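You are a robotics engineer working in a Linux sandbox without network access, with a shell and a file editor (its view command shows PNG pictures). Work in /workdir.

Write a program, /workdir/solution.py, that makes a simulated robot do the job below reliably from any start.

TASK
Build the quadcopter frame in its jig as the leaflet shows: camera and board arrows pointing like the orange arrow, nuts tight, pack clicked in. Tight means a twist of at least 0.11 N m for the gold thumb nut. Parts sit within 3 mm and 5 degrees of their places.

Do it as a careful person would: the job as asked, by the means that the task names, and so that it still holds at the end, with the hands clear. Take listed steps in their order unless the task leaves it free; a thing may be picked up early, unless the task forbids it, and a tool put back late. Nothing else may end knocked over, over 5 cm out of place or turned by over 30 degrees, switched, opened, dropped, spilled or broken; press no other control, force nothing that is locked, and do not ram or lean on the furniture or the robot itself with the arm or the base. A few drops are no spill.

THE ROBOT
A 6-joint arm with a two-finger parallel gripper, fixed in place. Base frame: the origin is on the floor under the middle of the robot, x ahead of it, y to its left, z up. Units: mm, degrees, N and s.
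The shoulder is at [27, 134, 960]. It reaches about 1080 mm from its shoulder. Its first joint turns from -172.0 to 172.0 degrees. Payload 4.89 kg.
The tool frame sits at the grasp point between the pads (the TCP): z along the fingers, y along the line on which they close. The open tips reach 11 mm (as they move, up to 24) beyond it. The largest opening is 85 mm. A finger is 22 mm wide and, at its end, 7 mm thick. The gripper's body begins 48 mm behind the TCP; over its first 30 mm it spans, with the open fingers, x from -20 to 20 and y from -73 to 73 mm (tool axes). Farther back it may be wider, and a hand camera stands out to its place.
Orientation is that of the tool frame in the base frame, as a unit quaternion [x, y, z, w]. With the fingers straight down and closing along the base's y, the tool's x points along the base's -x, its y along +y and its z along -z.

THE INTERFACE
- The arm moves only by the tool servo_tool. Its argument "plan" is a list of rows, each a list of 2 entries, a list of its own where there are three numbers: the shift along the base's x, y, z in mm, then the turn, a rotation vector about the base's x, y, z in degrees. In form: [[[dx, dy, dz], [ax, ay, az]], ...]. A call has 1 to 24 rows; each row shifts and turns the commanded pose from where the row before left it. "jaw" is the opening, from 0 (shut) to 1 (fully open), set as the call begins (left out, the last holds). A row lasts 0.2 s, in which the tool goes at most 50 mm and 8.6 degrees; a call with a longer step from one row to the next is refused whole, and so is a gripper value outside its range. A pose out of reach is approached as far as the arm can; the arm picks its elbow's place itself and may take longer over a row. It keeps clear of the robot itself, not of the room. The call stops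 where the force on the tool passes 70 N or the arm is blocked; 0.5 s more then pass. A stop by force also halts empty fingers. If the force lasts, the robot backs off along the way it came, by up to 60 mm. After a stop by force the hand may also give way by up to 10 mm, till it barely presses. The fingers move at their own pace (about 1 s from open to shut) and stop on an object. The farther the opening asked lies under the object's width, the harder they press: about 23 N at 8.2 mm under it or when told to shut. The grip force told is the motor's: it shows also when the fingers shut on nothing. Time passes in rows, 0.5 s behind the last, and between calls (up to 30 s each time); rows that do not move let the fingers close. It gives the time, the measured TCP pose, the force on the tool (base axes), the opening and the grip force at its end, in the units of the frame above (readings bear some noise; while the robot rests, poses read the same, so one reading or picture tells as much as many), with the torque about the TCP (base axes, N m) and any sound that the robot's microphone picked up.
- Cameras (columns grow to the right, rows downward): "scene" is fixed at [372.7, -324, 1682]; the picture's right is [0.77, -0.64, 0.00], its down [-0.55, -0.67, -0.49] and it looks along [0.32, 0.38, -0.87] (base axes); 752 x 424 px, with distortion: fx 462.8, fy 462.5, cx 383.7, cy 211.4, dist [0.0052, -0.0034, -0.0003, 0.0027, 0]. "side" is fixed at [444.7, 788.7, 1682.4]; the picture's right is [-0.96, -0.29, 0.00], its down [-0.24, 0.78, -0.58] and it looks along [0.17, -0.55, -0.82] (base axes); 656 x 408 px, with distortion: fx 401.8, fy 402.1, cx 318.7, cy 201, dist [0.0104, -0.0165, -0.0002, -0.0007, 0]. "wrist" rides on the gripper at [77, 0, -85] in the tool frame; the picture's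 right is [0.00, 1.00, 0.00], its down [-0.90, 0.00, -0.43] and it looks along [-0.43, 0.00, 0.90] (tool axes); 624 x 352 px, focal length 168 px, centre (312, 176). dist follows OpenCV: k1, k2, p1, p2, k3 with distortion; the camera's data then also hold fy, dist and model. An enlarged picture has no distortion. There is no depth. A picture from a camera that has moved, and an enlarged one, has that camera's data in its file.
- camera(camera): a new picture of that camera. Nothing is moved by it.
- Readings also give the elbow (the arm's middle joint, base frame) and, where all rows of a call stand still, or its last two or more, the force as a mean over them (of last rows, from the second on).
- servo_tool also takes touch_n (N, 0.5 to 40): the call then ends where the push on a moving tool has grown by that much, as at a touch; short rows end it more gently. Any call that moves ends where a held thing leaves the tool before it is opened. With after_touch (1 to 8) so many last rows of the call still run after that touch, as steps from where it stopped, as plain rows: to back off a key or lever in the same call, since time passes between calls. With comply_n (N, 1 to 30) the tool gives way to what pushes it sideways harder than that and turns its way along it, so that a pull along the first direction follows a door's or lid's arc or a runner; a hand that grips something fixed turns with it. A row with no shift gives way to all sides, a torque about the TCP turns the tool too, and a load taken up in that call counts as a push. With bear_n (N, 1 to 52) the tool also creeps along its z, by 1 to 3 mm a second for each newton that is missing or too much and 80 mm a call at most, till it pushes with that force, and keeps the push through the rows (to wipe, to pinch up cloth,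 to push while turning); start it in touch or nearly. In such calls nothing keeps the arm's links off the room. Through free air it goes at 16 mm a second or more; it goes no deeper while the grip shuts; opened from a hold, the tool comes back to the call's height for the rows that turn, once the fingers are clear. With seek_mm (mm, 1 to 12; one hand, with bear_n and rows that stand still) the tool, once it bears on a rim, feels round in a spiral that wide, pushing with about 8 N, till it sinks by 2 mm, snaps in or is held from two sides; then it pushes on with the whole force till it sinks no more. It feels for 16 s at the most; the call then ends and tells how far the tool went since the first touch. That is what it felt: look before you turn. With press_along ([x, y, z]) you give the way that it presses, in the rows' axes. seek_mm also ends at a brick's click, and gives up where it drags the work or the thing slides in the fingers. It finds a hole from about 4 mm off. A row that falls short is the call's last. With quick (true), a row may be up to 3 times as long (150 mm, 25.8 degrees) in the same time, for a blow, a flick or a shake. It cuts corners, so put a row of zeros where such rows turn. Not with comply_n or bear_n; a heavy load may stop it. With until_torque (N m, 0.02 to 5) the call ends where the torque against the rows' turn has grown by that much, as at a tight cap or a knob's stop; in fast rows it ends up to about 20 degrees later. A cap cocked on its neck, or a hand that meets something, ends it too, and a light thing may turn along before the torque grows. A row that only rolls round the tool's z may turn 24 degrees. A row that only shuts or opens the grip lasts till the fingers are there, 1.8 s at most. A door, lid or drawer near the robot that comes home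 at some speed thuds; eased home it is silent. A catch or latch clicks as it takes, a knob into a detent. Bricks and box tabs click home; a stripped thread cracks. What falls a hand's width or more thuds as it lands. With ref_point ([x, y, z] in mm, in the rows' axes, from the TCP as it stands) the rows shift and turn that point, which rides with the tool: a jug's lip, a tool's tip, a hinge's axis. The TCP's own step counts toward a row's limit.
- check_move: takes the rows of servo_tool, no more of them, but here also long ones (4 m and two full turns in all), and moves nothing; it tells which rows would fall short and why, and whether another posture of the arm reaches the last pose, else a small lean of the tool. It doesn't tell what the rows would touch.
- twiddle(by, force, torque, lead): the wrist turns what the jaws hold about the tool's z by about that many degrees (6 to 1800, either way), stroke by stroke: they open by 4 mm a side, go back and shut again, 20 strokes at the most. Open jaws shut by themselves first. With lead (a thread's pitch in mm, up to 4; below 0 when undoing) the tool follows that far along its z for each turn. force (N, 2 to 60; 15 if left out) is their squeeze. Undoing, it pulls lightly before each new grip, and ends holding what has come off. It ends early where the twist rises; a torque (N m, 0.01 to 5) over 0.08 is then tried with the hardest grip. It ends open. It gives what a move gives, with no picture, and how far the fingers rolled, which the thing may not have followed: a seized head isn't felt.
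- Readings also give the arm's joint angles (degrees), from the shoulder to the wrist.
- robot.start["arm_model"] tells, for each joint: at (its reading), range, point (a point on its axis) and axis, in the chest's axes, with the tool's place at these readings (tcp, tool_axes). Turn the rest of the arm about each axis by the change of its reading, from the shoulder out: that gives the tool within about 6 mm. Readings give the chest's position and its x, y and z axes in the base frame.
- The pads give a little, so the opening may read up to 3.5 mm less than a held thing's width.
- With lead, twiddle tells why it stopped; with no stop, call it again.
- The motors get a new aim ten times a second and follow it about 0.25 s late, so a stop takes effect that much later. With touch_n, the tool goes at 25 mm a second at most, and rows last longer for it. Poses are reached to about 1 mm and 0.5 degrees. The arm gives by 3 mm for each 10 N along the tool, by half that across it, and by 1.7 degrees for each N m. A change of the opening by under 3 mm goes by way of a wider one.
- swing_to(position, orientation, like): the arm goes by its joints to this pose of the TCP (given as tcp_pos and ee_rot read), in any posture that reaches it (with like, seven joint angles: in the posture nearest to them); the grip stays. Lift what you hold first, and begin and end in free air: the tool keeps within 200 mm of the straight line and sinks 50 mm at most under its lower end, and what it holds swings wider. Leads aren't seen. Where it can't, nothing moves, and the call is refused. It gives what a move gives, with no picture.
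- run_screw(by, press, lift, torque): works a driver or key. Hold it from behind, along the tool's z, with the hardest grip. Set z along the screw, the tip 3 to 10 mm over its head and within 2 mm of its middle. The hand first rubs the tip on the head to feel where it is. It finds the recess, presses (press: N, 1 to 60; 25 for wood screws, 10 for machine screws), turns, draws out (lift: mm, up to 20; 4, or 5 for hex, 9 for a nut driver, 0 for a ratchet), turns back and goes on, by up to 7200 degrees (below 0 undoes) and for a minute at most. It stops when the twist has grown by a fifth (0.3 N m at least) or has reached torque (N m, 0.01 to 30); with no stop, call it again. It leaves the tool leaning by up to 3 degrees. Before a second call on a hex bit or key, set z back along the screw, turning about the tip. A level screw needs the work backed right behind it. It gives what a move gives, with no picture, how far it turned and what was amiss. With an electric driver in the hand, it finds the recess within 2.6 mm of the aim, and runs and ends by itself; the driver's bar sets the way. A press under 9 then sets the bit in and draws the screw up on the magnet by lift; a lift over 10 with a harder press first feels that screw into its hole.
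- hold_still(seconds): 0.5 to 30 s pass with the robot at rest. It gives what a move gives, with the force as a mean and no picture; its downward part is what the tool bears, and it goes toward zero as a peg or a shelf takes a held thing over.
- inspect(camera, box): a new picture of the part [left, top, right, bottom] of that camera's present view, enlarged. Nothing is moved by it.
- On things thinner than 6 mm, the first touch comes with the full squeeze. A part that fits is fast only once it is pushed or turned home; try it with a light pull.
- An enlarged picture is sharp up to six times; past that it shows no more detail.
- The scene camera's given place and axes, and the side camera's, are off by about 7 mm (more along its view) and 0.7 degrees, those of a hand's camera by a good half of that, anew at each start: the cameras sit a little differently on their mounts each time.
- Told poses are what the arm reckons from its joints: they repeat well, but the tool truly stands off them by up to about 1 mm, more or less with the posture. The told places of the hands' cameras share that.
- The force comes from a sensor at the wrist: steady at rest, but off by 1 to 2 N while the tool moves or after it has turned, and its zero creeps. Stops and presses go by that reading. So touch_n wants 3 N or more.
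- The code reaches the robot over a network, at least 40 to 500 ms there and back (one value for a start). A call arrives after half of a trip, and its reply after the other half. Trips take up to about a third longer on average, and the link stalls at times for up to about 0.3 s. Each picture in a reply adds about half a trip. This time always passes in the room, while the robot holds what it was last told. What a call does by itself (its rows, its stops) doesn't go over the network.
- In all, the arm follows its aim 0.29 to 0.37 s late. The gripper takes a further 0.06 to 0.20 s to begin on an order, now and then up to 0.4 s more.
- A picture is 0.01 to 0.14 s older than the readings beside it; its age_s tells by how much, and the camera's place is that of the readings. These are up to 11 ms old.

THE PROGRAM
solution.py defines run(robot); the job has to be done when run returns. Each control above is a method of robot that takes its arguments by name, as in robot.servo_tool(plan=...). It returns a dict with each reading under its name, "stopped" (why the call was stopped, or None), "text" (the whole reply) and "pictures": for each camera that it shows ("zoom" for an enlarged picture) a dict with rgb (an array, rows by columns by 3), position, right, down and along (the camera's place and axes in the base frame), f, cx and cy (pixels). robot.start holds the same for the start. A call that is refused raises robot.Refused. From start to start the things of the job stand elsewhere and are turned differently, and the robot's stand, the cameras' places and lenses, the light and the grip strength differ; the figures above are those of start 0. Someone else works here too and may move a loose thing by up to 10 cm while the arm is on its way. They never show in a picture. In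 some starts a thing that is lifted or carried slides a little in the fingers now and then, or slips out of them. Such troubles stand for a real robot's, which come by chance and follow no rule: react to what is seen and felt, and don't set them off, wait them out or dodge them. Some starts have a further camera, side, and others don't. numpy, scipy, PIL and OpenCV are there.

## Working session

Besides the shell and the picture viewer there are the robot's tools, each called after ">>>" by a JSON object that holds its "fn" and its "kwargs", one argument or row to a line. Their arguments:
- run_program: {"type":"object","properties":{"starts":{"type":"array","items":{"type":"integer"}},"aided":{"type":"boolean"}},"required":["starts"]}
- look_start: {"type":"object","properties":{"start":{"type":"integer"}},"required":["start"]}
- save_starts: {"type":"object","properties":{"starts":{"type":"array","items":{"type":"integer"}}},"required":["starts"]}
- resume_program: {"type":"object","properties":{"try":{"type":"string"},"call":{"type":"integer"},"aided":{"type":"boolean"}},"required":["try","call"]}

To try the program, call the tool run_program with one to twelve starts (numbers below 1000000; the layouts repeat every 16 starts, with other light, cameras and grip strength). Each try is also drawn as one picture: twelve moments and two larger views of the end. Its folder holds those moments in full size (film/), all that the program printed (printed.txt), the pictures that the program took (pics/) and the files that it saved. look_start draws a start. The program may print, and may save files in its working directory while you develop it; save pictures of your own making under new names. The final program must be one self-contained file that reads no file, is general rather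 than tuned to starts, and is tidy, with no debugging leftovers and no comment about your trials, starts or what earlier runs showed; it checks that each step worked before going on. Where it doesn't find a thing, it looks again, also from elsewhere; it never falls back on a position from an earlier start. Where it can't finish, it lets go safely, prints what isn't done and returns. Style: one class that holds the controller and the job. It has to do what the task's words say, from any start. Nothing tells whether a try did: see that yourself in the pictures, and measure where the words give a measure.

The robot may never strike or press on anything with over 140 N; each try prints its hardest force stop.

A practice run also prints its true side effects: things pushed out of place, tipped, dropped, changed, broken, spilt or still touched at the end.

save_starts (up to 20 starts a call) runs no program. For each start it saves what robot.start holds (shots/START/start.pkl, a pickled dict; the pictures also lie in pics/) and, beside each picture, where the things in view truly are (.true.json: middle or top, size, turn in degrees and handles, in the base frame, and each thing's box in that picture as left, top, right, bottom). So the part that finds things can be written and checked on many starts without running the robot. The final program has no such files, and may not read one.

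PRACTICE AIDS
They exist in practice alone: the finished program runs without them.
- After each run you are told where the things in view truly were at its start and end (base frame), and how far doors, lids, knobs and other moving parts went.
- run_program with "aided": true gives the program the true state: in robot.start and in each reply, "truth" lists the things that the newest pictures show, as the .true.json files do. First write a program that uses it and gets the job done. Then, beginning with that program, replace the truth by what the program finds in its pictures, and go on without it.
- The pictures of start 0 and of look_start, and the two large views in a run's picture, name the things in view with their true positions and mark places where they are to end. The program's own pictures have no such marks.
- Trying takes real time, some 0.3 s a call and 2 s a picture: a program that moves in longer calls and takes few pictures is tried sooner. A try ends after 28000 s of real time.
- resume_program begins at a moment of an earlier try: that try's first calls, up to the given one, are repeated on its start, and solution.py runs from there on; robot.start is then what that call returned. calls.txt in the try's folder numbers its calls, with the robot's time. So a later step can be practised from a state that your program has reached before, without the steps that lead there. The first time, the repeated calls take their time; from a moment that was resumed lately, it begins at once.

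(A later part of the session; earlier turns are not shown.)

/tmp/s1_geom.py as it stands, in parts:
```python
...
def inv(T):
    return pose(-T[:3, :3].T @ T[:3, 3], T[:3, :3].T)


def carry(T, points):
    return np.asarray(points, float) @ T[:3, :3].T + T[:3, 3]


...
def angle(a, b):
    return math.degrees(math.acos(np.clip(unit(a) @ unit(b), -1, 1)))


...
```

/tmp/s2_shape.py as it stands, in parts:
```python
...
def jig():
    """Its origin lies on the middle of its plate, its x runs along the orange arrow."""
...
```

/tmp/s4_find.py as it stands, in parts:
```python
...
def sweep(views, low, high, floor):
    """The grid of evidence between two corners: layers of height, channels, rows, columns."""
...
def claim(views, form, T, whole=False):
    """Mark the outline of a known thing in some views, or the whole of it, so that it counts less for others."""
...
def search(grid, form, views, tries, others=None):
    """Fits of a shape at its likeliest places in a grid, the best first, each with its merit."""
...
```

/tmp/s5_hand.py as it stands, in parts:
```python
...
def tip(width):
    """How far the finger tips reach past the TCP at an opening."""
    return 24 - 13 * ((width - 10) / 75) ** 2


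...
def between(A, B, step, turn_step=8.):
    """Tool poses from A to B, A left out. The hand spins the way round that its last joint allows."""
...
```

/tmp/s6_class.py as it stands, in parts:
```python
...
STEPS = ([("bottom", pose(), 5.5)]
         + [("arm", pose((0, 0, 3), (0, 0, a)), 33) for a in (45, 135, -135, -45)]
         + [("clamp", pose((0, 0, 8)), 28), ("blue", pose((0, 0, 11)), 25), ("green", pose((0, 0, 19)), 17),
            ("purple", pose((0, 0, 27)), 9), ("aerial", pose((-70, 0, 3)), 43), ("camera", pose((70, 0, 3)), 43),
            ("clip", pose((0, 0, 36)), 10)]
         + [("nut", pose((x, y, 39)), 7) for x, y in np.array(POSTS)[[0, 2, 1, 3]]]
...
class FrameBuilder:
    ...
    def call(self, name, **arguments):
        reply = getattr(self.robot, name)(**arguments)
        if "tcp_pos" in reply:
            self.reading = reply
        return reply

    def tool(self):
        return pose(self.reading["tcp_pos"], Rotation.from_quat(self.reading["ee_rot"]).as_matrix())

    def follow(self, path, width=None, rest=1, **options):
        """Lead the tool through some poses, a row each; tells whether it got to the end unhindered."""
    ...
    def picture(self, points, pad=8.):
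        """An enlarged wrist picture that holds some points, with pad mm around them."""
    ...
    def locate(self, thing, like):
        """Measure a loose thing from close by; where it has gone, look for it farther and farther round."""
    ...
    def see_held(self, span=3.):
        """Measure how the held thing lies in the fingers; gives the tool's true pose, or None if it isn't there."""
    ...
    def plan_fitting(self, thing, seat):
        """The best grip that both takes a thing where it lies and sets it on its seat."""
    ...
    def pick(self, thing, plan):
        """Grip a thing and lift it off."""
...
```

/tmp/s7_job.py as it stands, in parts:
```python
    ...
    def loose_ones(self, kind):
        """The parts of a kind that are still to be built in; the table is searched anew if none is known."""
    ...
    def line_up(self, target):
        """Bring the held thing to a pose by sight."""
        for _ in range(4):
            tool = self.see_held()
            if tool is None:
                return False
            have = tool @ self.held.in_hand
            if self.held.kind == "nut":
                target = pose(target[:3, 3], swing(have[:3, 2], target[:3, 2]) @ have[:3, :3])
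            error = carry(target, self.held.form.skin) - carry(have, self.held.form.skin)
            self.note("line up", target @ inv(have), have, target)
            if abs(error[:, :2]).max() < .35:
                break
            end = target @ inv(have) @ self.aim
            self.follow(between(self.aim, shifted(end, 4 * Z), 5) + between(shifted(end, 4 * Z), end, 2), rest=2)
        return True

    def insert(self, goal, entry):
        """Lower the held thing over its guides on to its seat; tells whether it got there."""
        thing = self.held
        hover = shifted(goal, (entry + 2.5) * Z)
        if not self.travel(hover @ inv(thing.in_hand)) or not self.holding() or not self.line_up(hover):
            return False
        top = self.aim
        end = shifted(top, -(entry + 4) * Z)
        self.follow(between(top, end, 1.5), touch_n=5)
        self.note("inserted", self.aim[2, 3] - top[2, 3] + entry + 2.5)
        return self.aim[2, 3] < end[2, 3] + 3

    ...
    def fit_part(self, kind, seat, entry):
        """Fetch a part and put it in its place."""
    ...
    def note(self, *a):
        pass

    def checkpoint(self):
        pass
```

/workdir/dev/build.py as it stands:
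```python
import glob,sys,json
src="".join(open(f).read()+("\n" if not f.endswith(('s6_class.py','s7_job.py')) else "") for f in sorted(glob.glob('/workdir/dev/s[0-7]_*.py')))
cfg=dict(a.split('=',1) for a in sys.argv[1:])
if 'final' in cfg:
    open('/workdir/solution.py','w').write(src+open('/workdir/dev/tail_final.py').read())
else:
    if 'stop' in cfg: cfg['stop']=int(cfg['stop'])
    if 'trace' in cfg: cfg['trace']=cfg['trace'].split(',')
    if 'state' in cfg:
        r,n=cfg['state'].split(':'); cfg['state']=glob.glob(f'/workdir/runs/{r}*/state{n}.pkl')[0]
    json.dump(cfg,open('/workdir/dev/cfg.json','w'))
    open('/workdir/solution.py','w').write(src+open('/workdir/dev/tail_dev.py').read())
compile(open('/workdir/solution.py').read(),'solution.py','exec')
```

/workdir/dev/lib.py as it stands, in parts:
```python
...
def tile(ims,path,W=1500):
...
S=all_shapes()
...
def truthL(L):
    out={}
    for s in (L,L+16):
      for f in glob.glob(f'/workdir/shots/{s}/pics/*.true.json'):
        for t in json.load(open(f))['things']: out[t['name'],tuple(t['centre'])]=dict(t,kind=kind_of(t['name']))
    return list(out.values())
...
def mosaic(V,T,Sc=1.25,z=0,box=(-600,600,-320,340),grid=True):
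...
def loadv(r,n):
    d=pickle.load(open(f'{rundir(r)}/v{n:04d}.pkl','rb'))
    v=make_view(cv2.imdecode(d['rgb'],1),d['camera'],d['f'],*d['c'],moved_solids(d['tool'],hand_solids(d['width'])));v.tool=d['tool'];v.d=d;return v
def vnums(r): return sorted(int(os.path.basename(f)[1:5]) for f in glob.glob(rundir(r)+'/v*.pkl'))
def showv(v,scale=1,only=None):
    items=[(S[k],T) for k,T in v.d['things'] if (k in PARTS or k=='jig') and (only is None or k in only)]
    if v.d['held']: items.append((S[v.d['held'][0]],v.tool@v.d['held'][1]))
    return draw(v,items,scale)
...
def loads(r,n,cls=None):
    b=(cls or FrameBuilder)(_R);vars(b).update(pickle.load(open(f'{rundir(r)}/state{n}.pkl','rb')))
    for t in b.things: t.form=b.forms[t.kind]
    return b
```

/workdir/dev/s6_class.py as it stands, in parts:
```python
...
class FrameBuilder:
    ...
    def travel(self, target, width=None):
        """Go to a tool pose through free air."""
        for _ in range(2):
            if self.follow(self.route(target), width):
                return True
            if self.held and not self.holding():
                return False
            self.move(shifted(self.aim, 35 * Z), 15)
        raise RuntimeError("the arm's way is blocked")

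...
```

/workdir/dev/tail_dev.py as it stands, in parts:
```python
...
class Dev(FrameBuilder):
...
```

View /tmp/a.png

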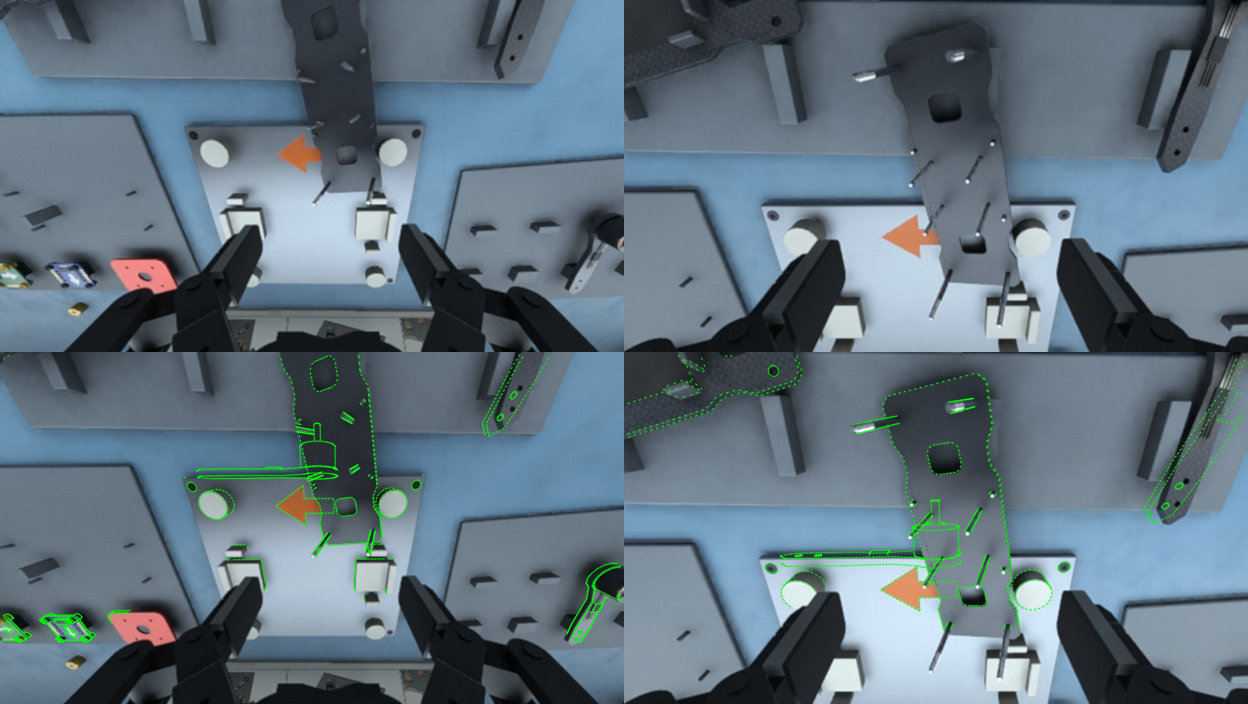

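```bash
cd /workdir/dev; cat > q.py <<'EOF'
exec(open('/workdir/dev/lib.py').read())
r='014_start0';b=loads(r,41);N=[n for n in vnums(r) if n<=41];print(N)
V=[loadv(r,n) for n in N]
for v in V: v.camera=v.tool@b.mount
W=V[2:15]+V[15::3]
tr=truthL(0)
for t in b.things:
    if t.kind not in('arm','nut'): claim(W,t.form,t.T,t.kind=='leaflet')
reach=abs(b.jig[:3,:3])@(620,320,0)
g=sweep(W,b.jig[:3,3]-reach,b.jig[:3,3]+reach,b.floor)
for k in('arm','nut'):
    for f in search(g,S[k],W,24)[:16]:
        c=carry(f.T,S[k].middle);d=min(np.linalg.norm(c-t['centre']) for t in tr if t['kind']==k)
        print(k,c,'tilt %.0f score %.2f merit %.2f seen %.0f d %.0f'%(angle(f.T[:3,2],Z),f.score,f.merit,f.seen,d))
cv2.imwrite('/tmp/a.png',mosaic(W,b.jig,1.1,4,box=(-660,620,-320,340),grid=0)[:,:,::-1])
EOF
python q.py
```

```text
[3, 5, 7, 9, 11, 13, 15, 17, 19, 21, 23, 25, 27, 29, 31, 33, 35, 37, 39, 41]
arm [829.4  309.55 765.26] tilt 0 score 0.53 merit 0.42 seen 1717 d 1
arm [563.47 302.2  783.17] tilt 11 score 0.35 merit 0.35 seen 607 d 15
arm [509.66 274.01 753.94] tilt 81 score 0.33 merit 0.33 seen 546 d 58
arm [553.19 294.28 759.74] tilt 12 score 0.30 merit 0.30 seen 503 d 17
arm [545.19 262.82 761.28] tilt 98 score 0.29 merit 0.29 seen 376 d 46
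arm [479.6  336.21 787.06] tilt 17 score 0.29 merit 0.29 seen 317 d 83
arm [ 616.07 -100.62  752.31] tilt 99 score 0.42 merit 0.28 seen 909 d 412
arm [786.25 460.63 767.93] tilt 7 score 0.28 merit 0.28 seen 959 d 7
arm [729.82 494.55 778.57] tilt 7 score 0.27 merit 0.27 seen 614 d 65
arm [891.24 360.92 766.17] tilt 1 score 0.25 merit 0.25 seen 1863 d 80
arm [542.71 224.77 750.79] tilt 100 score 0.25 merit 0.25 seen 565 d 85
arm [542.9  216.93 752.5 ] tilt 100 score 0.25 merit 0.25 seen 575 d 92
arm [516.5  272.76 765.4 ] tilt 16 score 0.24 merit 0.24 seen 738 d 51
arm [887.29 368.43 766.28] tilt 1 score 0.24 merit 0.24 seen 1926 d 82
arm [781.7  454.23 787.72] tilt 12 score 0.24 merit 0.24 seen 886 d 16
arm [879.67 312.86 765.84] tilt 0 score 0.24 merit 0.24 seen 1882 d 50
nut [ 690.39 -171.34  751.66] tilt 1 score 0.73 merit 0.73 seen 417 d 1
nut [695.73  44.91 750.94] tilt 1 score 0.63 merit 0.63 seen 415 d 0
nut [981.85 763.43 765.28] tilt 91 score 0.59 merit 0.53 seen 85 d 773
nut [ 561.63 -100.98  744.82] tilt 15 score 0.50 merit 0.50 seen 206 d 1
nut [ 540.83 -176.68  768.91] tilt 91 score 0.44 merit 0.40 seen 123 d 83
nut [ 898.78 -203.68  745.97] tilt 2 score 0.80 merit 0.25 seen 318 d 1
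nut [988.45 736.54 754.84] tilt 91 score 0.17 merit 0.16 seen 94 d 751
nut [979.77 747.68 762.85] tilt 89 score 0.16 merit 0.14 seen 95 d 758
nut [ 524.61 -187.11  763.54] tilt 90 score 0.15 merit 0.14 seen 88 d 97
nut [995.14 719.96 749.18] tilt 91 score 0.14 merit 0.13 seen 93 d 738
nut [991.61 699.49 754.32] tilt 90 score 0.15 merit 0.11 seen 92 d 718
nut [998.58 682.84 763.64] tilt 91 score 0.22 merit 0.10 seen 52 d 706
nut [ 558.76 -230.75  748.57] tilt 89 score 0.10 merit 0.09 seen 85 d 131
nut [1033.58  724.25  764.94] tilt 90 score 0.16 merit 0.07 seen 93 d 759
nut [1043.65  735.09  754.59] tilt 91 score 0.12 merit 0.06 seen 94 d 773
nut [1032.19  749.3   764.64] tilt 89 score 0.15 merit 0.06 seen 95 d 781
```

View /tmp/a.png

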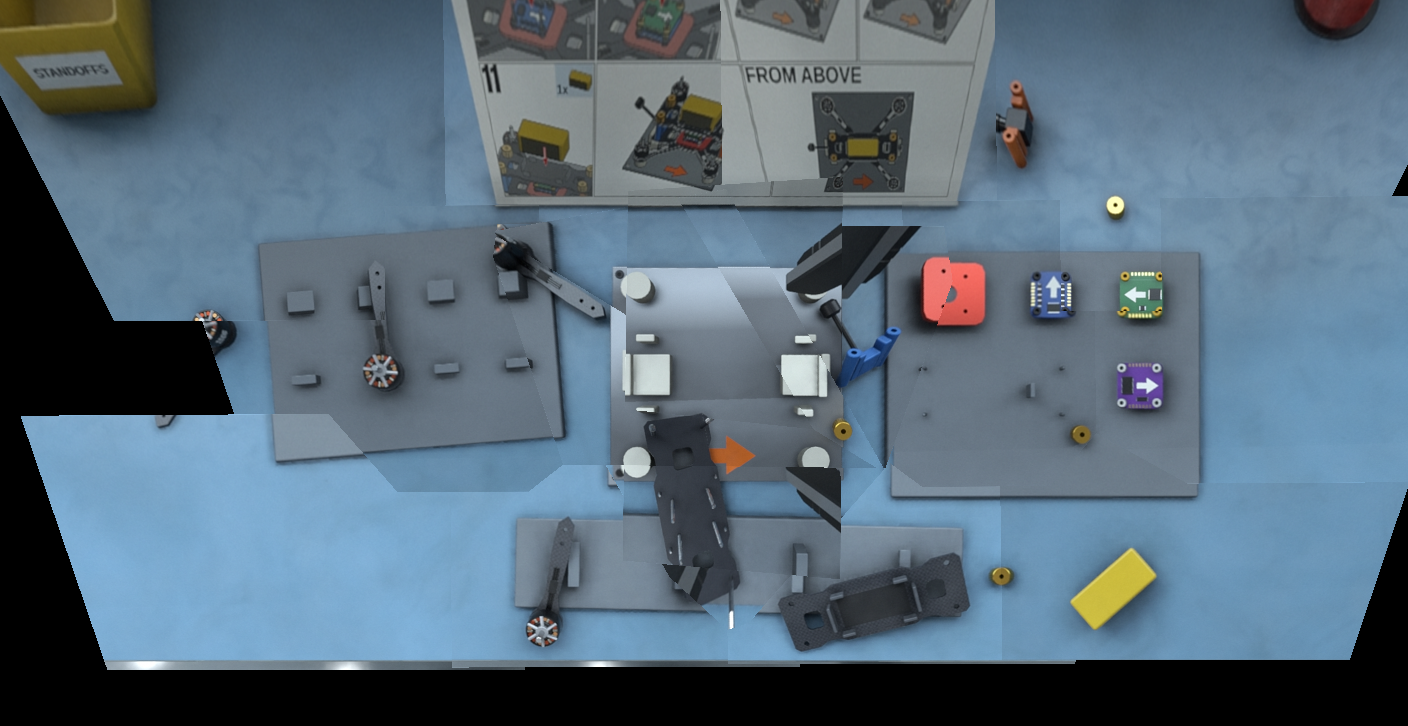

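```bash
cd /workdir/dev; tail -3 ../runs/014_start14/calls.txt | cut -c1-200; python - <<'EOF'
s=open('s7_job.py').read()
s=s.replace("""        for _ in range(4):
            tool = self.see_held()""","""        for _ in range(2):
            tool = self.see_held()""")
s=s.replace("""            self.note("line up", target @ inv(have), have, target)
            if abs(error[:, :2]).max() < .35:""","""            self.note("line up", inv(target) @ have)
            if abs(error[:, :2]).max() < .6:""")
s=s.replace("""-(entry + 4) * Z)
        self.follow(between(top, end, 1.5), touch_n=5)""","""-(entry + 5.5) * Z)
        self.follow(between(top, end, 2), touch_n=5)""").replace("end[2, 3] + 3","end[2, 3] + 4.2")
open('s7_job.py','w').write(s)
s=open('s5_hand.py').read()
s=s.replace("return 24 - 13","return 24.5 - 13")
open('s5_hand.py','w').write(s)
EOF
python build.py stop=12 state=014_start14:212
```

```text
210 354.8 s servo_tool
211 356.1 s servo_tool
212 357.6 s servo_tool
```

>>> {"fn": "resume_program", "kwargs": {
  "try": "014_start14",
  "call": 212
}}

```text
start 14: the program ran to its end; ended at 572 s after 122 calls; force stops 0; side effects: kf top is still touched; picture: runs/015_start14/film.png
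truly, at the start (base frame, mm): studded bottom plate middle [632.0, -56.0, 777.0], turned -160.0 degrees; motor arm middle [687.0, 243.0, 765.0], turned -134.0 degrees; motor arm middle [559.0, 250.0, 759.0], turned -108.0 degrees; motor arm middle [823.0, 459.0, 759.0], turned -131.0 degrees; motor arm middle [765.0, 122.0, 762.0], turned 4.0 degrees; red clamp plate middle [815.0, -252.0, 759.0], turned -90.0 degrees; blue speed controller middle [815.0, -345.0, 759.0], turned 0.0 degrees; green flight controller middle [815.0, -428.0, 759.0], turned 90.0 degrees; purple video board middle [735.0, -428.0, 759.0], turned -90.0 degrees; orange camera mount middle [871.0, 20.0, 756.0], turned 178.0 degrees; blue aerial mount middle [998.0, -276.0, 749.0], turned -152.0 degrees; clip plate middle [561.0, -237.0, 757.0], turned -92.0 degrees; gold thumb nut middle [584.0, -502.0, 745.0], turned 92.0 degrees; gold thumb nut middle [878.0, -98.0, 745.0], turned -68.0 degrees; gold thumb nut middle [551.0, -397.0, 745.0], turned 30.0 degrees; gold thumb nut middle [859.0, -330.0, 751.0], turned 47.0 degrees
truly, at the end (base frame, mm): studded bottom plate middle [745.0, -50.0, 779.0], turned -90.0 degrees; motor arm middle [793.0, -2.0, 778.0], turned 45.0 degrees; motor arm middle [792.0, -99.0, 778.0], turned -45.0 degrees; motor arm middle [697.0, -98.0, 778.0], turned -135.0 degrees; motor arm middle [697.0, -2.0, 778.0], turned 134.0 degrees; red clamp plate middle [745.0, -50.0, 765.0], turned -91.0 degrees; blue speed controller middle [745.0, -51.0, 771.0], turned -90.0 degrees; green flight controller middle [745.0, -51.0, 779.0], turned -90.0 degrees; purple video board middle [745.0, -51.0, 787.0], turned -90.0 degrees; orange camera mount middle [744.0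, -127.0, 775.0], turned -90.0 degrees; blue aerial mount middle [746.0, 48.0, 783.0], turned -90.0 degrees; clip plate middle [745.0, -51.0, 799.0], turned -90.0 degrees; gold thumb nut middle [584.0, -502.0, 745.0], turned 92.0 degrees; gold thumb nut middle [878.0, -98.0, 745.0], turned -68.0 degrees; gold thumb nut middle [551.0, -397.0, 745.0], turned 30.0 degrees; gold thumb nut middle [859.0, -330.0, 751.0], turned 47.0 degrees
Traceback (most recent call last):
  File "solution.py", line 1509, in run
    b.work() if hasattr(b, "work") else b.build()
                                        ~~~~~~~^^
  File "solution.py", line 1400, in build
    thing = self.fit_part(kind, seat, entry)
  File "solution.py", line 1485, in g
    r = f(self, *a, **k)
  File "solution.py", line 1386, in fit_part
    raise RuntimeError("insertion failed")
RuntimeError: insertion failed

done 11 calls 334 time 572.1 cpu 5.793411239
```

```bash
cd /workdir; grep -v "best_fit\|locate\|touch_n': 12" runs/015_start14/log.txt | cut -c1-200 | head -90
```

```text
 220  371.5     * servo_tool {'touch_n': 7} z778.10 F [-0.6 -0.2  0. ] M [ 0.02 -0.07  0.01] w 53.80 | mean force: [-0.49, -0.17, 0.11]
 223  374.5     see_held -> [[ 814.24 -345.46  791.54] [ 126.9 -127.6   -0.2]] [[ 0.07 -0.08 23.16] [-126.9  127.2   -0.2]]
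 223  374.5   pick <blue [ 815.  -345.7  758.9] yaw -0 tilt 0> <plan w40 at[ 0.  0. 26.] pitch0 d3.5 gap7 c0.1> -> True
 225  379.2     see_held -> [[744.52 -50.17 817.28] [  -0.8 -179.6   -0.2]] [[ 0.04 -0.08 23.22] [-127.1  127.3    0.1]]
 225  379.2     line up [[-0.9  -0.35 -0.19] [-0.2  0.2 -0.1]]
 227  381.1     see_held -> [[745.13 -51.3  817.55] [  -0.8 -179.9    0.5]] [[ 0.04 -0.08 23.22] [-127.   127.4    0.1]]
 227  381.1     line up [[0.42 0.37 0.08] [ 0.1 -0.3 -0. ]]
 228  385.3     * servo_tool {'touch_n': 5} z790.30 F [-0.4  0.   1. ] M [ 0.01 -0.06  0.01] w 40.20 | stopped in row 17: the force on the tool changed by as much as was asked; the commanded pose now 
 228  385.3     inserted 0.19
 228  385.3   insert [[744.67 -51.09 766.75] [ -0.2   0.  -90.3]] 25 -> True
 230  388.3 fit_part blue [[ 0.  0. 11.] [0. 0. 0.]] 25 -> <blue [744.7 -51.1 770.6] yaw -90 tilt 0>
 230  388.3 CHECKPOINT 230 done 7 cpu 1
 238  402.1     * servo_tool {'touch_n': 7} z778.00 F [ 0.  -0.2 -0.6] M [ 0.04  0.   -0.01] w 54.20 | mean force: [0.02, -0.06, -0.55]
 241  405.1     see_held -> [[ 815.66 -428.18  791.01] [179.8  -0.1  -0.2]] [[-0.73 -0.08 22.88] [-127.   127.2    0.4]]
 241  405.1   pick <green [ 815.1 -428.7  758.9] yaw 90 tilt 0> <plan w40 at[ 0.  0. 26.] pitch0 d3.5 gap7 c0.2> -> True
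 244  412.8     see_held -> [[744.66 -51.13 816.05] [  0.4 180.    0.6]] [[-0.72 -0.09 22.73] [-126.8  126.9    0. ]]
 244  412.8     line up [[ 0.    0.7  -0.93] [0.6 0.1 0.1]]
 246  414.7     see_held -> [[744.6  -51.19 818.16] [  -1.2 -179.6   -0.2]] [[-0.69 -0.08 22.71] [-126.8  127.     0.1]]
 246  414.7     line up [[0.18 0.44 1.2 ] [ 0.1 -0.2 -0.4]]
 247  418.0     * servo_tool {'touch_n': 5} z798.20 F [0.4 0.2 1.1] M [-0.02  0.07  0.01] w 40.20 | stopped in row 13: the force on the tool changed by as much as was asked; the commanded pose now lie
 247  418.0     inserted -0.37
 247  418.0   insert [[744.69 -51.06 774.75] [ -0.2   0.  -90.3]] 17 -> True
 249  420.8 fit_part green [[ 0.  0. 19.] [0. 0. 0.]] 17 -> <green [744.7 -51.1 778.6] yaw -90 tilt 0>
 249  420.8 CHECKPOINT 249 done 8 cpu 2
 256  431.0     * servo_tool {'touch_n': 7} z777.50 F [0.4 0.1 0.1] M [0.   0.08 0.01] w 54.20 | mean force: [0.27, -0.08, 0.16]
 259  434.0     see_held -> [[ 734.67 -428.93  791.46] [   0.4 -179.4    0.1]] [[-0.32 -0.06 22.4 ] [-127.2  126.7   -0.9]]
 259  434.0   pick <purple [ 734.6 -428.6  758.6] yaw -90 tilt 0> <plan w40 at[ 0.  0. 26.] pitch0 d3.5 gap7 c0.0> -> True
 261  438.1     see_held -> [[744.66 -50.95 816.11] [  -0.5 -179.1    0.4]] [[-0.27 -0.06 22.2 ] [-127.   126.5   -1.2]]
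 261  438.1     line up [[ 0.05 -0.14 -0.35] [ 0.3 -0.  -0.2]]
 262  440.7     * servo_tool {'touch_n': 5} z805.50 F [0.4 0.2 0.4] M [-0.02  0.05  0.01] w 40.20 | stopped in row 9: the force on the tool changed by as much as was asked; the commanded pose now lies
 262  440.7     inserted 0.35
 262  440.7   insert [[744.72 -51.04 782.75] [ -0.2   0.  -90.3]] 9 -> True
 264  443.3 fit_part purple [[ 0.  0. 27.] [0. 0. 0.]] 9 -> <purple [744.7 -51.  786.6] yaw -90 tilt 0>
 264  443.3 CHECKPOINT 264 done 9 cpu 3
 269  454.2     plan_parking <aerial [ 997.5 -277.3  748.7] yaw -152 tilt 33> -> <plan w52.2 at[18. -0. 31.] pitch60 d8.0 gap7 c1.2>
 272  459.6       * servo_tool {'touch_n': 7} z771.80 F [-1.  -0.1 -0.2] M [ 0.02 -0.15 -0.01] w 65.90 | mean force: [-0.7, -0.08, 0.13]
 275  462.8       see_held -> [[ 971.51 -292.01  785.46] [-164.1  -40.9  -39.3]] [[-17.76   0.06  22.84] [  0.2 120.2  -0.5]]
 275  462.8     pick <aerial [ 997.5 -277.3  748.7] yaw -152 tilt 33> <plan w52.2 at[18. -0. 31.] pitch60 d8.0 gap7 c1.2> -> True
 278  475.0       * servo_tool {'touch_n': 3.5} z773.30 F [0.1 0.6 2.9] M [-0.13  0.08  0.06] w 50.70 | 
 280  477.6     set_down [[ 653.92 -544.4   744.2 ] [  8.6 -32.2  29.1]] -> None
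 280  477.6   park <aerial [ 997.5 -277.3  748.7] yaw -152 tilt 33> -> True
 287  488.7     * servo_tool {'touch_n': 7} z770.70 F [ 0.3 -0.2  0.2] M [0.01 0.04 0.03] w 65.90 | mean force: [0.28, -0.24, 0.18]
 290  491.7     see_held -> [[ 643.27 -551.97  784.38] [-39.1 143.2  11.8]] [[ 0.97 -0.15 33.15] [ -0.1 179.9   0.4]]
 290  491.7   pick <aerial [ 625.7 -561.   748.4] yaw 30 tilt 32> <plan w52.2 at[ 0.  0. 41.] pitch0 d8.0 gap7 c1.1> -> True
 293  499.2     see_held -> [[746.78  17.72 837.63] [127.4 126.6  -0.2]] [[ 1.49 -0.16 33.3 ] [   0.1 -179.6   -0.3]]
 293  499.2     line up [[-0.1   1.74  0.25] [ 0.1  0.2 -0.2]]
 295  501.0     see_held -> [[745.14  17.82 837.63] [126.9 127.1  -0.3]] [[ 1.52 -0.17 33.24] [   0.2 -179.6   -0.3]]
 295  501.0     line up [[-0.22  0.05  0.31] [0.1 0.2 0.3]]
 296  506.7     * servo_tool {'touch_n': 5} z792.40 F [-0.3 -0.3  1. ] M [ 0.08 -0.01  0.  ] w 50.70 | 
 297  507.8     * servo_tool {'touch_n': 5} z792.30 F [-1.   0.4  4.3] M [ 0.   -0.03 -0.03] w 50.70 | 
 297  507.8     inserted -3.00
 297  507.8   insert [[745.    18.89 758.57] [ -0.2   0.  -90.3]] 43 -> True
 299  510.8 fit_part aerial [[-70.   0.   3.] [0. 0. 0.]] 43 -> <aerial [745.2  46.3 783.3] yaw -90 tilt 0>
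 299  510.8 CHECKPOINT 299 done 10 cpu 4
 306  523.8     * servo_tool {'touch_n': 7} z771.00 F [-0.1 -0.3  0. ] M [ 0.06 -0.01  0.01] w 65.90 | mean force: [-0.02, -0.21, -0.09]
 309  526.7     see_held -> [[877.15  18.87 784.66] [  -3.8 -179.8    0.4]] [[-0.75  0.29 33.19] [179.5  -0.3   0.7]]
 309  526.7   pick <camera [870.2  19.6 756.4] yaw 178 tilt 0> <plan w52.2 at[ 0.  0. 41.] pitch0 d8.0 gap7 c0.2> -> True
 311  531.8     see_held -> [[ 744.5  -121.19  836.02] [ 126.6 -127.6    1.1]] [[-0.61  0.34 33.16] [178.8  -0.4  -0.4]]
 311  531.8     line up [[-0.15  0.06 -1.58] [-0.7 -0.8  0.1]]
 313  533.8     see_held -> [[ 744.46 -121.65  837.32] [-125.6  127.7   -1.5]] [[-0.54  0.37 33.12] [178.6  -0.3  -0.7]]
 313  533.8     line up [[ 0.05  0.54 -0.23] [ 0.  -0.3 -0.5]]
 315  541.1     * servo_tool {'touch_n': 5} z792.70 F [2.1 2.5 1.8] M [ 0.05 -0.07  0.04] w 50.70 | 
 316  542.2     * servo_tool {'touch_n': 5} z790.80 F [2.6 3.8 0.8] M [0.03 0.04 0.05] w 50.70 | 
 316  542.2     inserted -3.00
 316  542.2   insert [[ 744.29 -121.1   758.93] [ -0.2   0.  -90.3]] 43 -> True
 318  545.9 fit_part camera [[70.  0.  3.] [0. 0. 0.]] 43 -> <camera [ 744.3 -127.4  775.6] yaw -90 tilt 0>
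 318  545.9 CHECKPOINT 318 done 11 cpu 5
 326  560.8     * servo_tool {'touch_n': 7} z765.30 F [-0.2  0.1 -0.2] M [-0.01 -0.05  0.  ] w 69.80 | mean force: [-0.24, 0.17, -0.04]
 329  563.8     see_held -> [[ 561.14 -238.5   778.9 ] [-125.2 -121.2   -6.7]] [[-0.16 -0.04 16.47] [-179.4    0.2   -2.6]]
 329  563.8   pick <clip [ 560.5 -237.2  756.8] yaw 88 tilt 7> <plan w56 at[ 0.  0. 21.] pitch0 d5.0 gap7 c0.1> -> True
 331  567.5     see_held -> [[745.71 -51.21 819.75] [-127.2 -126.1   -1.7]] [[-0.08 -0.07 16.76] [-179.1   -0.    -2.4]]
 331  567.5     line up [[ 0.15 -0.95 -1.26] [ 0.6  0.  -0.2]]
 333  569.6     see_held -> [[744.64 -51.7  821.3 ] [-127.3 -126.1   -2.5]] [[-0.1  -0.09 16.98] [-178.9   -0.1   -1.9]]
 333  569.6     line up [[-0.28  0.03  0.07] [ 0.4 -0.6 -0.3]]
 334  572.1     * servo_tool {'touch_n': 5} z810.70 F [ 0.1  0.5 -0.6] M [-0.01  0.05  0.03] w 56.20 | stopped in row 9: the force on the tool changed by as much as was asked; the commanded pose now l
 334  572.1     inserted 1.23
 334  572.1   insert [[744.74 -51.02 791.75] [ 0.   0.2 89.7]] 10 -> False
 334  572.1 Traceback (most recent call last):
  File "solution.py", line 1509, in run
    b.work() if hasattr(b, "work") else b.build()
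                                        ~~~~~~~^^
  File "solution.py", line 1400, in build
    thing = self.fit_part(kind, seat, entry)
  File "solution.py", line 1485, in g
    r = f(self, *a, **k)
  File "solution.py", line 1386, in fit_part
    raise RuntimeError("insertion failed")
RuntimeError: insertion failed
```

```bash
cd /workdir/dev; cat > q.py <<'EOF'
exec(open('/workdir/dev/lib.py').read())
r=sys.argv[1];N=eval(sys.argv[2]) if len(sys.argv)>2 else vnums(r)[-4:]
print(vnums(r)[-30:])
ims=[]
for n in N:
    v=loadv(r,n);im=showv(v) if len(sys.argv)<4 else v.rgb.copy();cv2.putText(im,str(n),(5,20),0,.7,(255,0,255),2);ims.append(im)
tile(ims,'/tmp/a.png',1300)
EOF
cp q.py sv.py; python sv.py 015_start14
```

```text
[223, 225, 227, 233, 235, 241, 244, 246, 251, 253, 259, 261, 267, 269, 275, 282, 284, 290, 293, 295, 301, 303, 309, 311, 313, 321, 323, 329, 331, 333]
```

View /tmp/a.png

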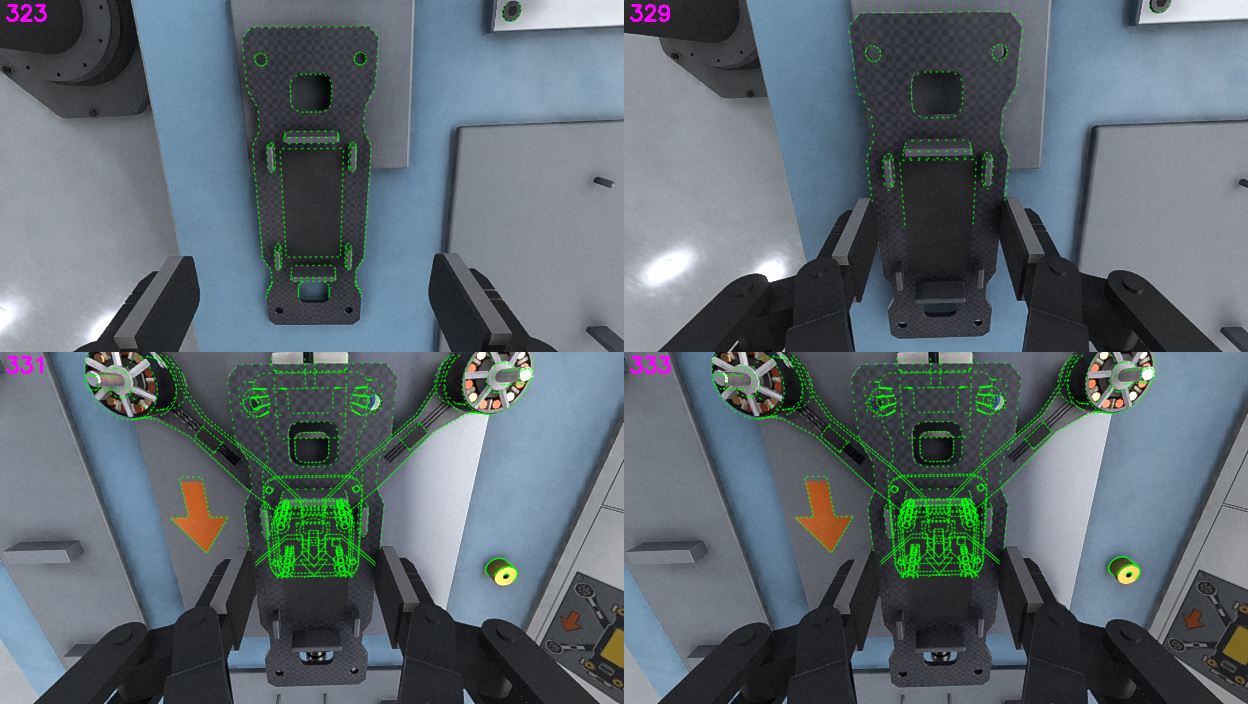

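```bash
cd /workdir; grep "stopped in row" runs/015_start14/log.txt | tail -2 | cut -c90-500; cd dev; cat > e1.py <<'EOF'
kind,seat,entry=STEPS[11]
_ins=Dev.insert
def ins(self,goal,entry):
    _ins(self,goal,entry); return True
Dev.insert=ins
b.fit_part(kind,seat,entry); b.done+=1; b.checkpoint()
kind,seat,entry=STEPS[12]
goal=b.frame@seat
plans=[(b.plan_fitting(t,goal),t) for t in b.loose_ones(kind)]
plan,thing=min(plans,key=lambda p:p[0].cost if p[0] else 99)
b.locate(thing,thing.T@plan.grip.T)
plan=b.plan_fitting(thing,goal)
b.pick(thing,plan)
b.insert(plan.goal,entry)
b.see_held()
b.note('rel',inv(b.frame)@b.aim@thing.in_hand)
b.checkpoint()
for i in range(3):
    r=b.call('twiddle',by=1800,force=15,torque=.13,lead=.7)
    b.note(r['text'].replace('\n',' / '))
    b.aim=b.tool()
    b.picture(carry(goal,thing.form.skin),10)
EOF
python build.py exp=/workdir/dev/e1.py state=015_start14:318
```

```text
 w 40.20 | stopped in row 9: the force on the tool changed by as much as was asked; the commanded pose now lies on the row's line, as far along as the tool got
03] w 56.20 | stopped in row 9: the force on the tool changed by as much as was asked; the commanded pose now lies on the row's line, as far along as the tool got
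```

>>> {"fn": "resume_program", "kwargs": {
  "try": "015_start14",
  "call": 318
}}

```text
start 14: the program ran to its end; ended at 576 s after 19 calls; force stops 0; side effects: kf top is still touched; picture: runs/016_start14/film.png
truly, at the start (base frame, mm): studded bottom plate middle [632.0, -56.0, 777.0], turned -160.0 degrees; motor arm middle [687.0, 243.0, 765.0], turned -134.0 degrees; motor arm middle [559.0, 250.0, 759.0], turned -108.0 degrees; motor arm middle [823.0, 459.0, 759.0], turned -131.0 degrees; motor arm middle [765.0, 122.0, 762.0], turned 4.0 degrees; red clamp plate middle [815.0, -252.0, 759.0], turned -90.0 degrees; blue speed controller middle [815.0, -345.0, 759.0], turned 0.0 degrees; green flight controller middle [815.0, -428.0, 759.0], turned 90.0 degrees; purple video board middle [735.0, -428.0, 759.0], turned -90.0 degrees; orange camera mount middle [871.0, 20.0, 756.0], turned 178.0 degrees; blue aerial mount middle [998.0, -276.0, 749.0], turned -152.0 degrees; clip plate middle [561.0, -237.0, 757.0], turned -92.0 degrees; gold thumb nut middle [584.0, -502.0, 745.0], turned 92.0 degrees; gold thumb nut middle [878.0, -98.0, 745.0], turned -68.0 degrees; gold thumb nut middle [551.0, -397.0, 745.0], turned 30.0 degrees; gold thumb nut middle [859.0, -330.0, 751.0], turned 47.0 degrees
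truly, at the end (base frame, mm): studded bottom plate middle [745.0, -50.0, 779.0], turned -90.0 degrees; motor arm middle [793.0, -2.0, 778.0], turned 45.0 degrees; motor arm middle [792.0, -99.0, 778.0], turned -45.0 degrees; motor arm middle [697.0, -98.0, 778.0], turned -135.0 degrees; motor arm middle [697.0, -2.0, 778.0], turned 134.0 degrees; red clamp plate middle [745.0, -51.0, 765.0], turned -91.0 degrees; blue speed controller middle [745.0, -51.0, 771.0], turned -90.0 degrees; green flight controller middle [745.0, -50.0, 779.0], turned -91.0 degrees; purple video board middle [745.0, -51.0, 787.0], turned -90.0 degrees; orange camera mount middle [871.0, 20.0, 756.0], turned 178.0 degrees; blue aerial mount middle [651.0, -354.0, 752.0], turned 8.0 degrees; clip plate middle [560.0, -237.0, 771.0], turned -92.0 degrees; gold thumb nut middle [584.0, -502.0, 745.0], turned 92.0 degrees; gold thumb nut middle [878.0, -98.0, 745.0], turned -68.0 degrees; gold thumb nut middle [551.0, -397.0, 745.0], turned 30.0 degrees; gold thumb nut middle [859.0, -330.0, 751.0], turned 47.0 degrees
Traceback (most recent call last):
  File "solution.py", line 1507, in run
    exec(open(CFG["exp"]).read(), globals(), {"b": b, "self": b})
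    ~~~~^^^^^^^^^^^^^^^^^^^^^^^^^^^^^^^^^^^^^^^^^^^^^^^^^^^^^^^^^
  File "<string>", line 6, in <module>
  File "solution.py", line 1485, in g
    r = f(self, *a, **k)
  File "solution.py", line 1385, in fit_part
    if not self.insert(plan.goal, entry):
           ~~~~~~~~~~~^^^^^^^^^^^^^^^^^^
  File "<string>", line 4, in ins
NameError: name '_ins' is not defined. Did you mean: 'tints'?

done 11 calls 337 time 576.3 cpu 4.123232854
```

```bash
cd /workdir; head -3 runs/015_start14/calls.txt; sed -n '210,215p;316,320p' runs/015_start14/calls.txt; wc -l runs/015_start14/calls.txt;  sed -n '316,320p' runs/016_start14/calls.txt; cut -c1-200 runs/016_start14/log.txt | head; ls runs/016_start14 | head -20
```

```text
1 1.4 s servo_tool
2 3.9 s servo_tool
3 4.0 s inspect
210 354.8 s servo_tool
211 356.1 s servo_tool
212 357.6 s servo_tool
213 363.4 s servo_tool
214 365.1 s servo_tool
215 365.2 s inspect
316 542.2 s servo_tool
317 544.4 s servo_tool
318 545.9 s servo_tool
319 551.6 s servo_tool
320 553.5 s servo_tool
334 runs/015_start14/calls.txt
316 538.9 s servo_tool
317 540.3 s servo_tool
318 542.0 s servo_tool
319 547.9 s servo_tool
320 549.8 s servo_tool
 323  551.8     best_fit <clip [ 560.4 -237.6  756.7] yaw 88 tilt 7> (<..>,<..>) 25 -> <fit 0.84 m0.26 seen105 [[ 560.24 -234.78  749.75] [ 7.7 -4.9 89.8]]>
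 331  568.1     best_fit <clip [ 560.6 -237.4  756.8] yaw 88 tilt 7> (<..>,<..>) 25 -> <fit 0.65 m0.65 seen1532 [[ 560.51 -236.64  749.77] [ 5.8 -4.8 88. ]]>
 331  568.1   locate <clip [ 560.4 -237.6  756.7] yaw 88 tilt 7> [[ 560.34 -239.26  770.72] [-125.8 -121.6   -7.6]] -> True <clip [ 560.6 -237.5  756.7] yaw 88 tilt 7>
 334  573.3     * servo_tool {'touch_n': 7} z766.50 F [ 0.5  0.7 -0.4] M [-0.09  0.05  0.02] w 69.80 | mean force: [0.47, 0.6, -0.21]
 336  576.3     * servo_tool {'touch_n': 12} z780.60 F [ 0.1 -0.1 -1.1] M [ 0.05  0.01 -0.01] w 56.20 | 
 337  576.3     see_held -> [[ 560.38 -239.23  780.63] [-125.4 -121.3   -6.1]] [[ 0.8   0.04 16.29] [179.8  -0.4   0.8]]
 337  576.3   pick <clip [ 560.6 -237.5  756.7] yaw 88 tilt 7> <plan w56 at[ 0.  0. 21.] pitch0 d5.0 gap7 c0.1> -> True
 337  576.3 Traceback (most recent call last):
  File "solution.py", line 1507, in run
    exec(open(CFG["exp"]).read(), globals(), {"b": b, "self": b})
calls.txt
film
film.png
log.txt
pics
printed.txt
solution.py
v0321.pkl
v0323.pkl
v0325.pkl
v0327.pkl
v0329.pkl
v0331.pkl
v0337.pkl
```

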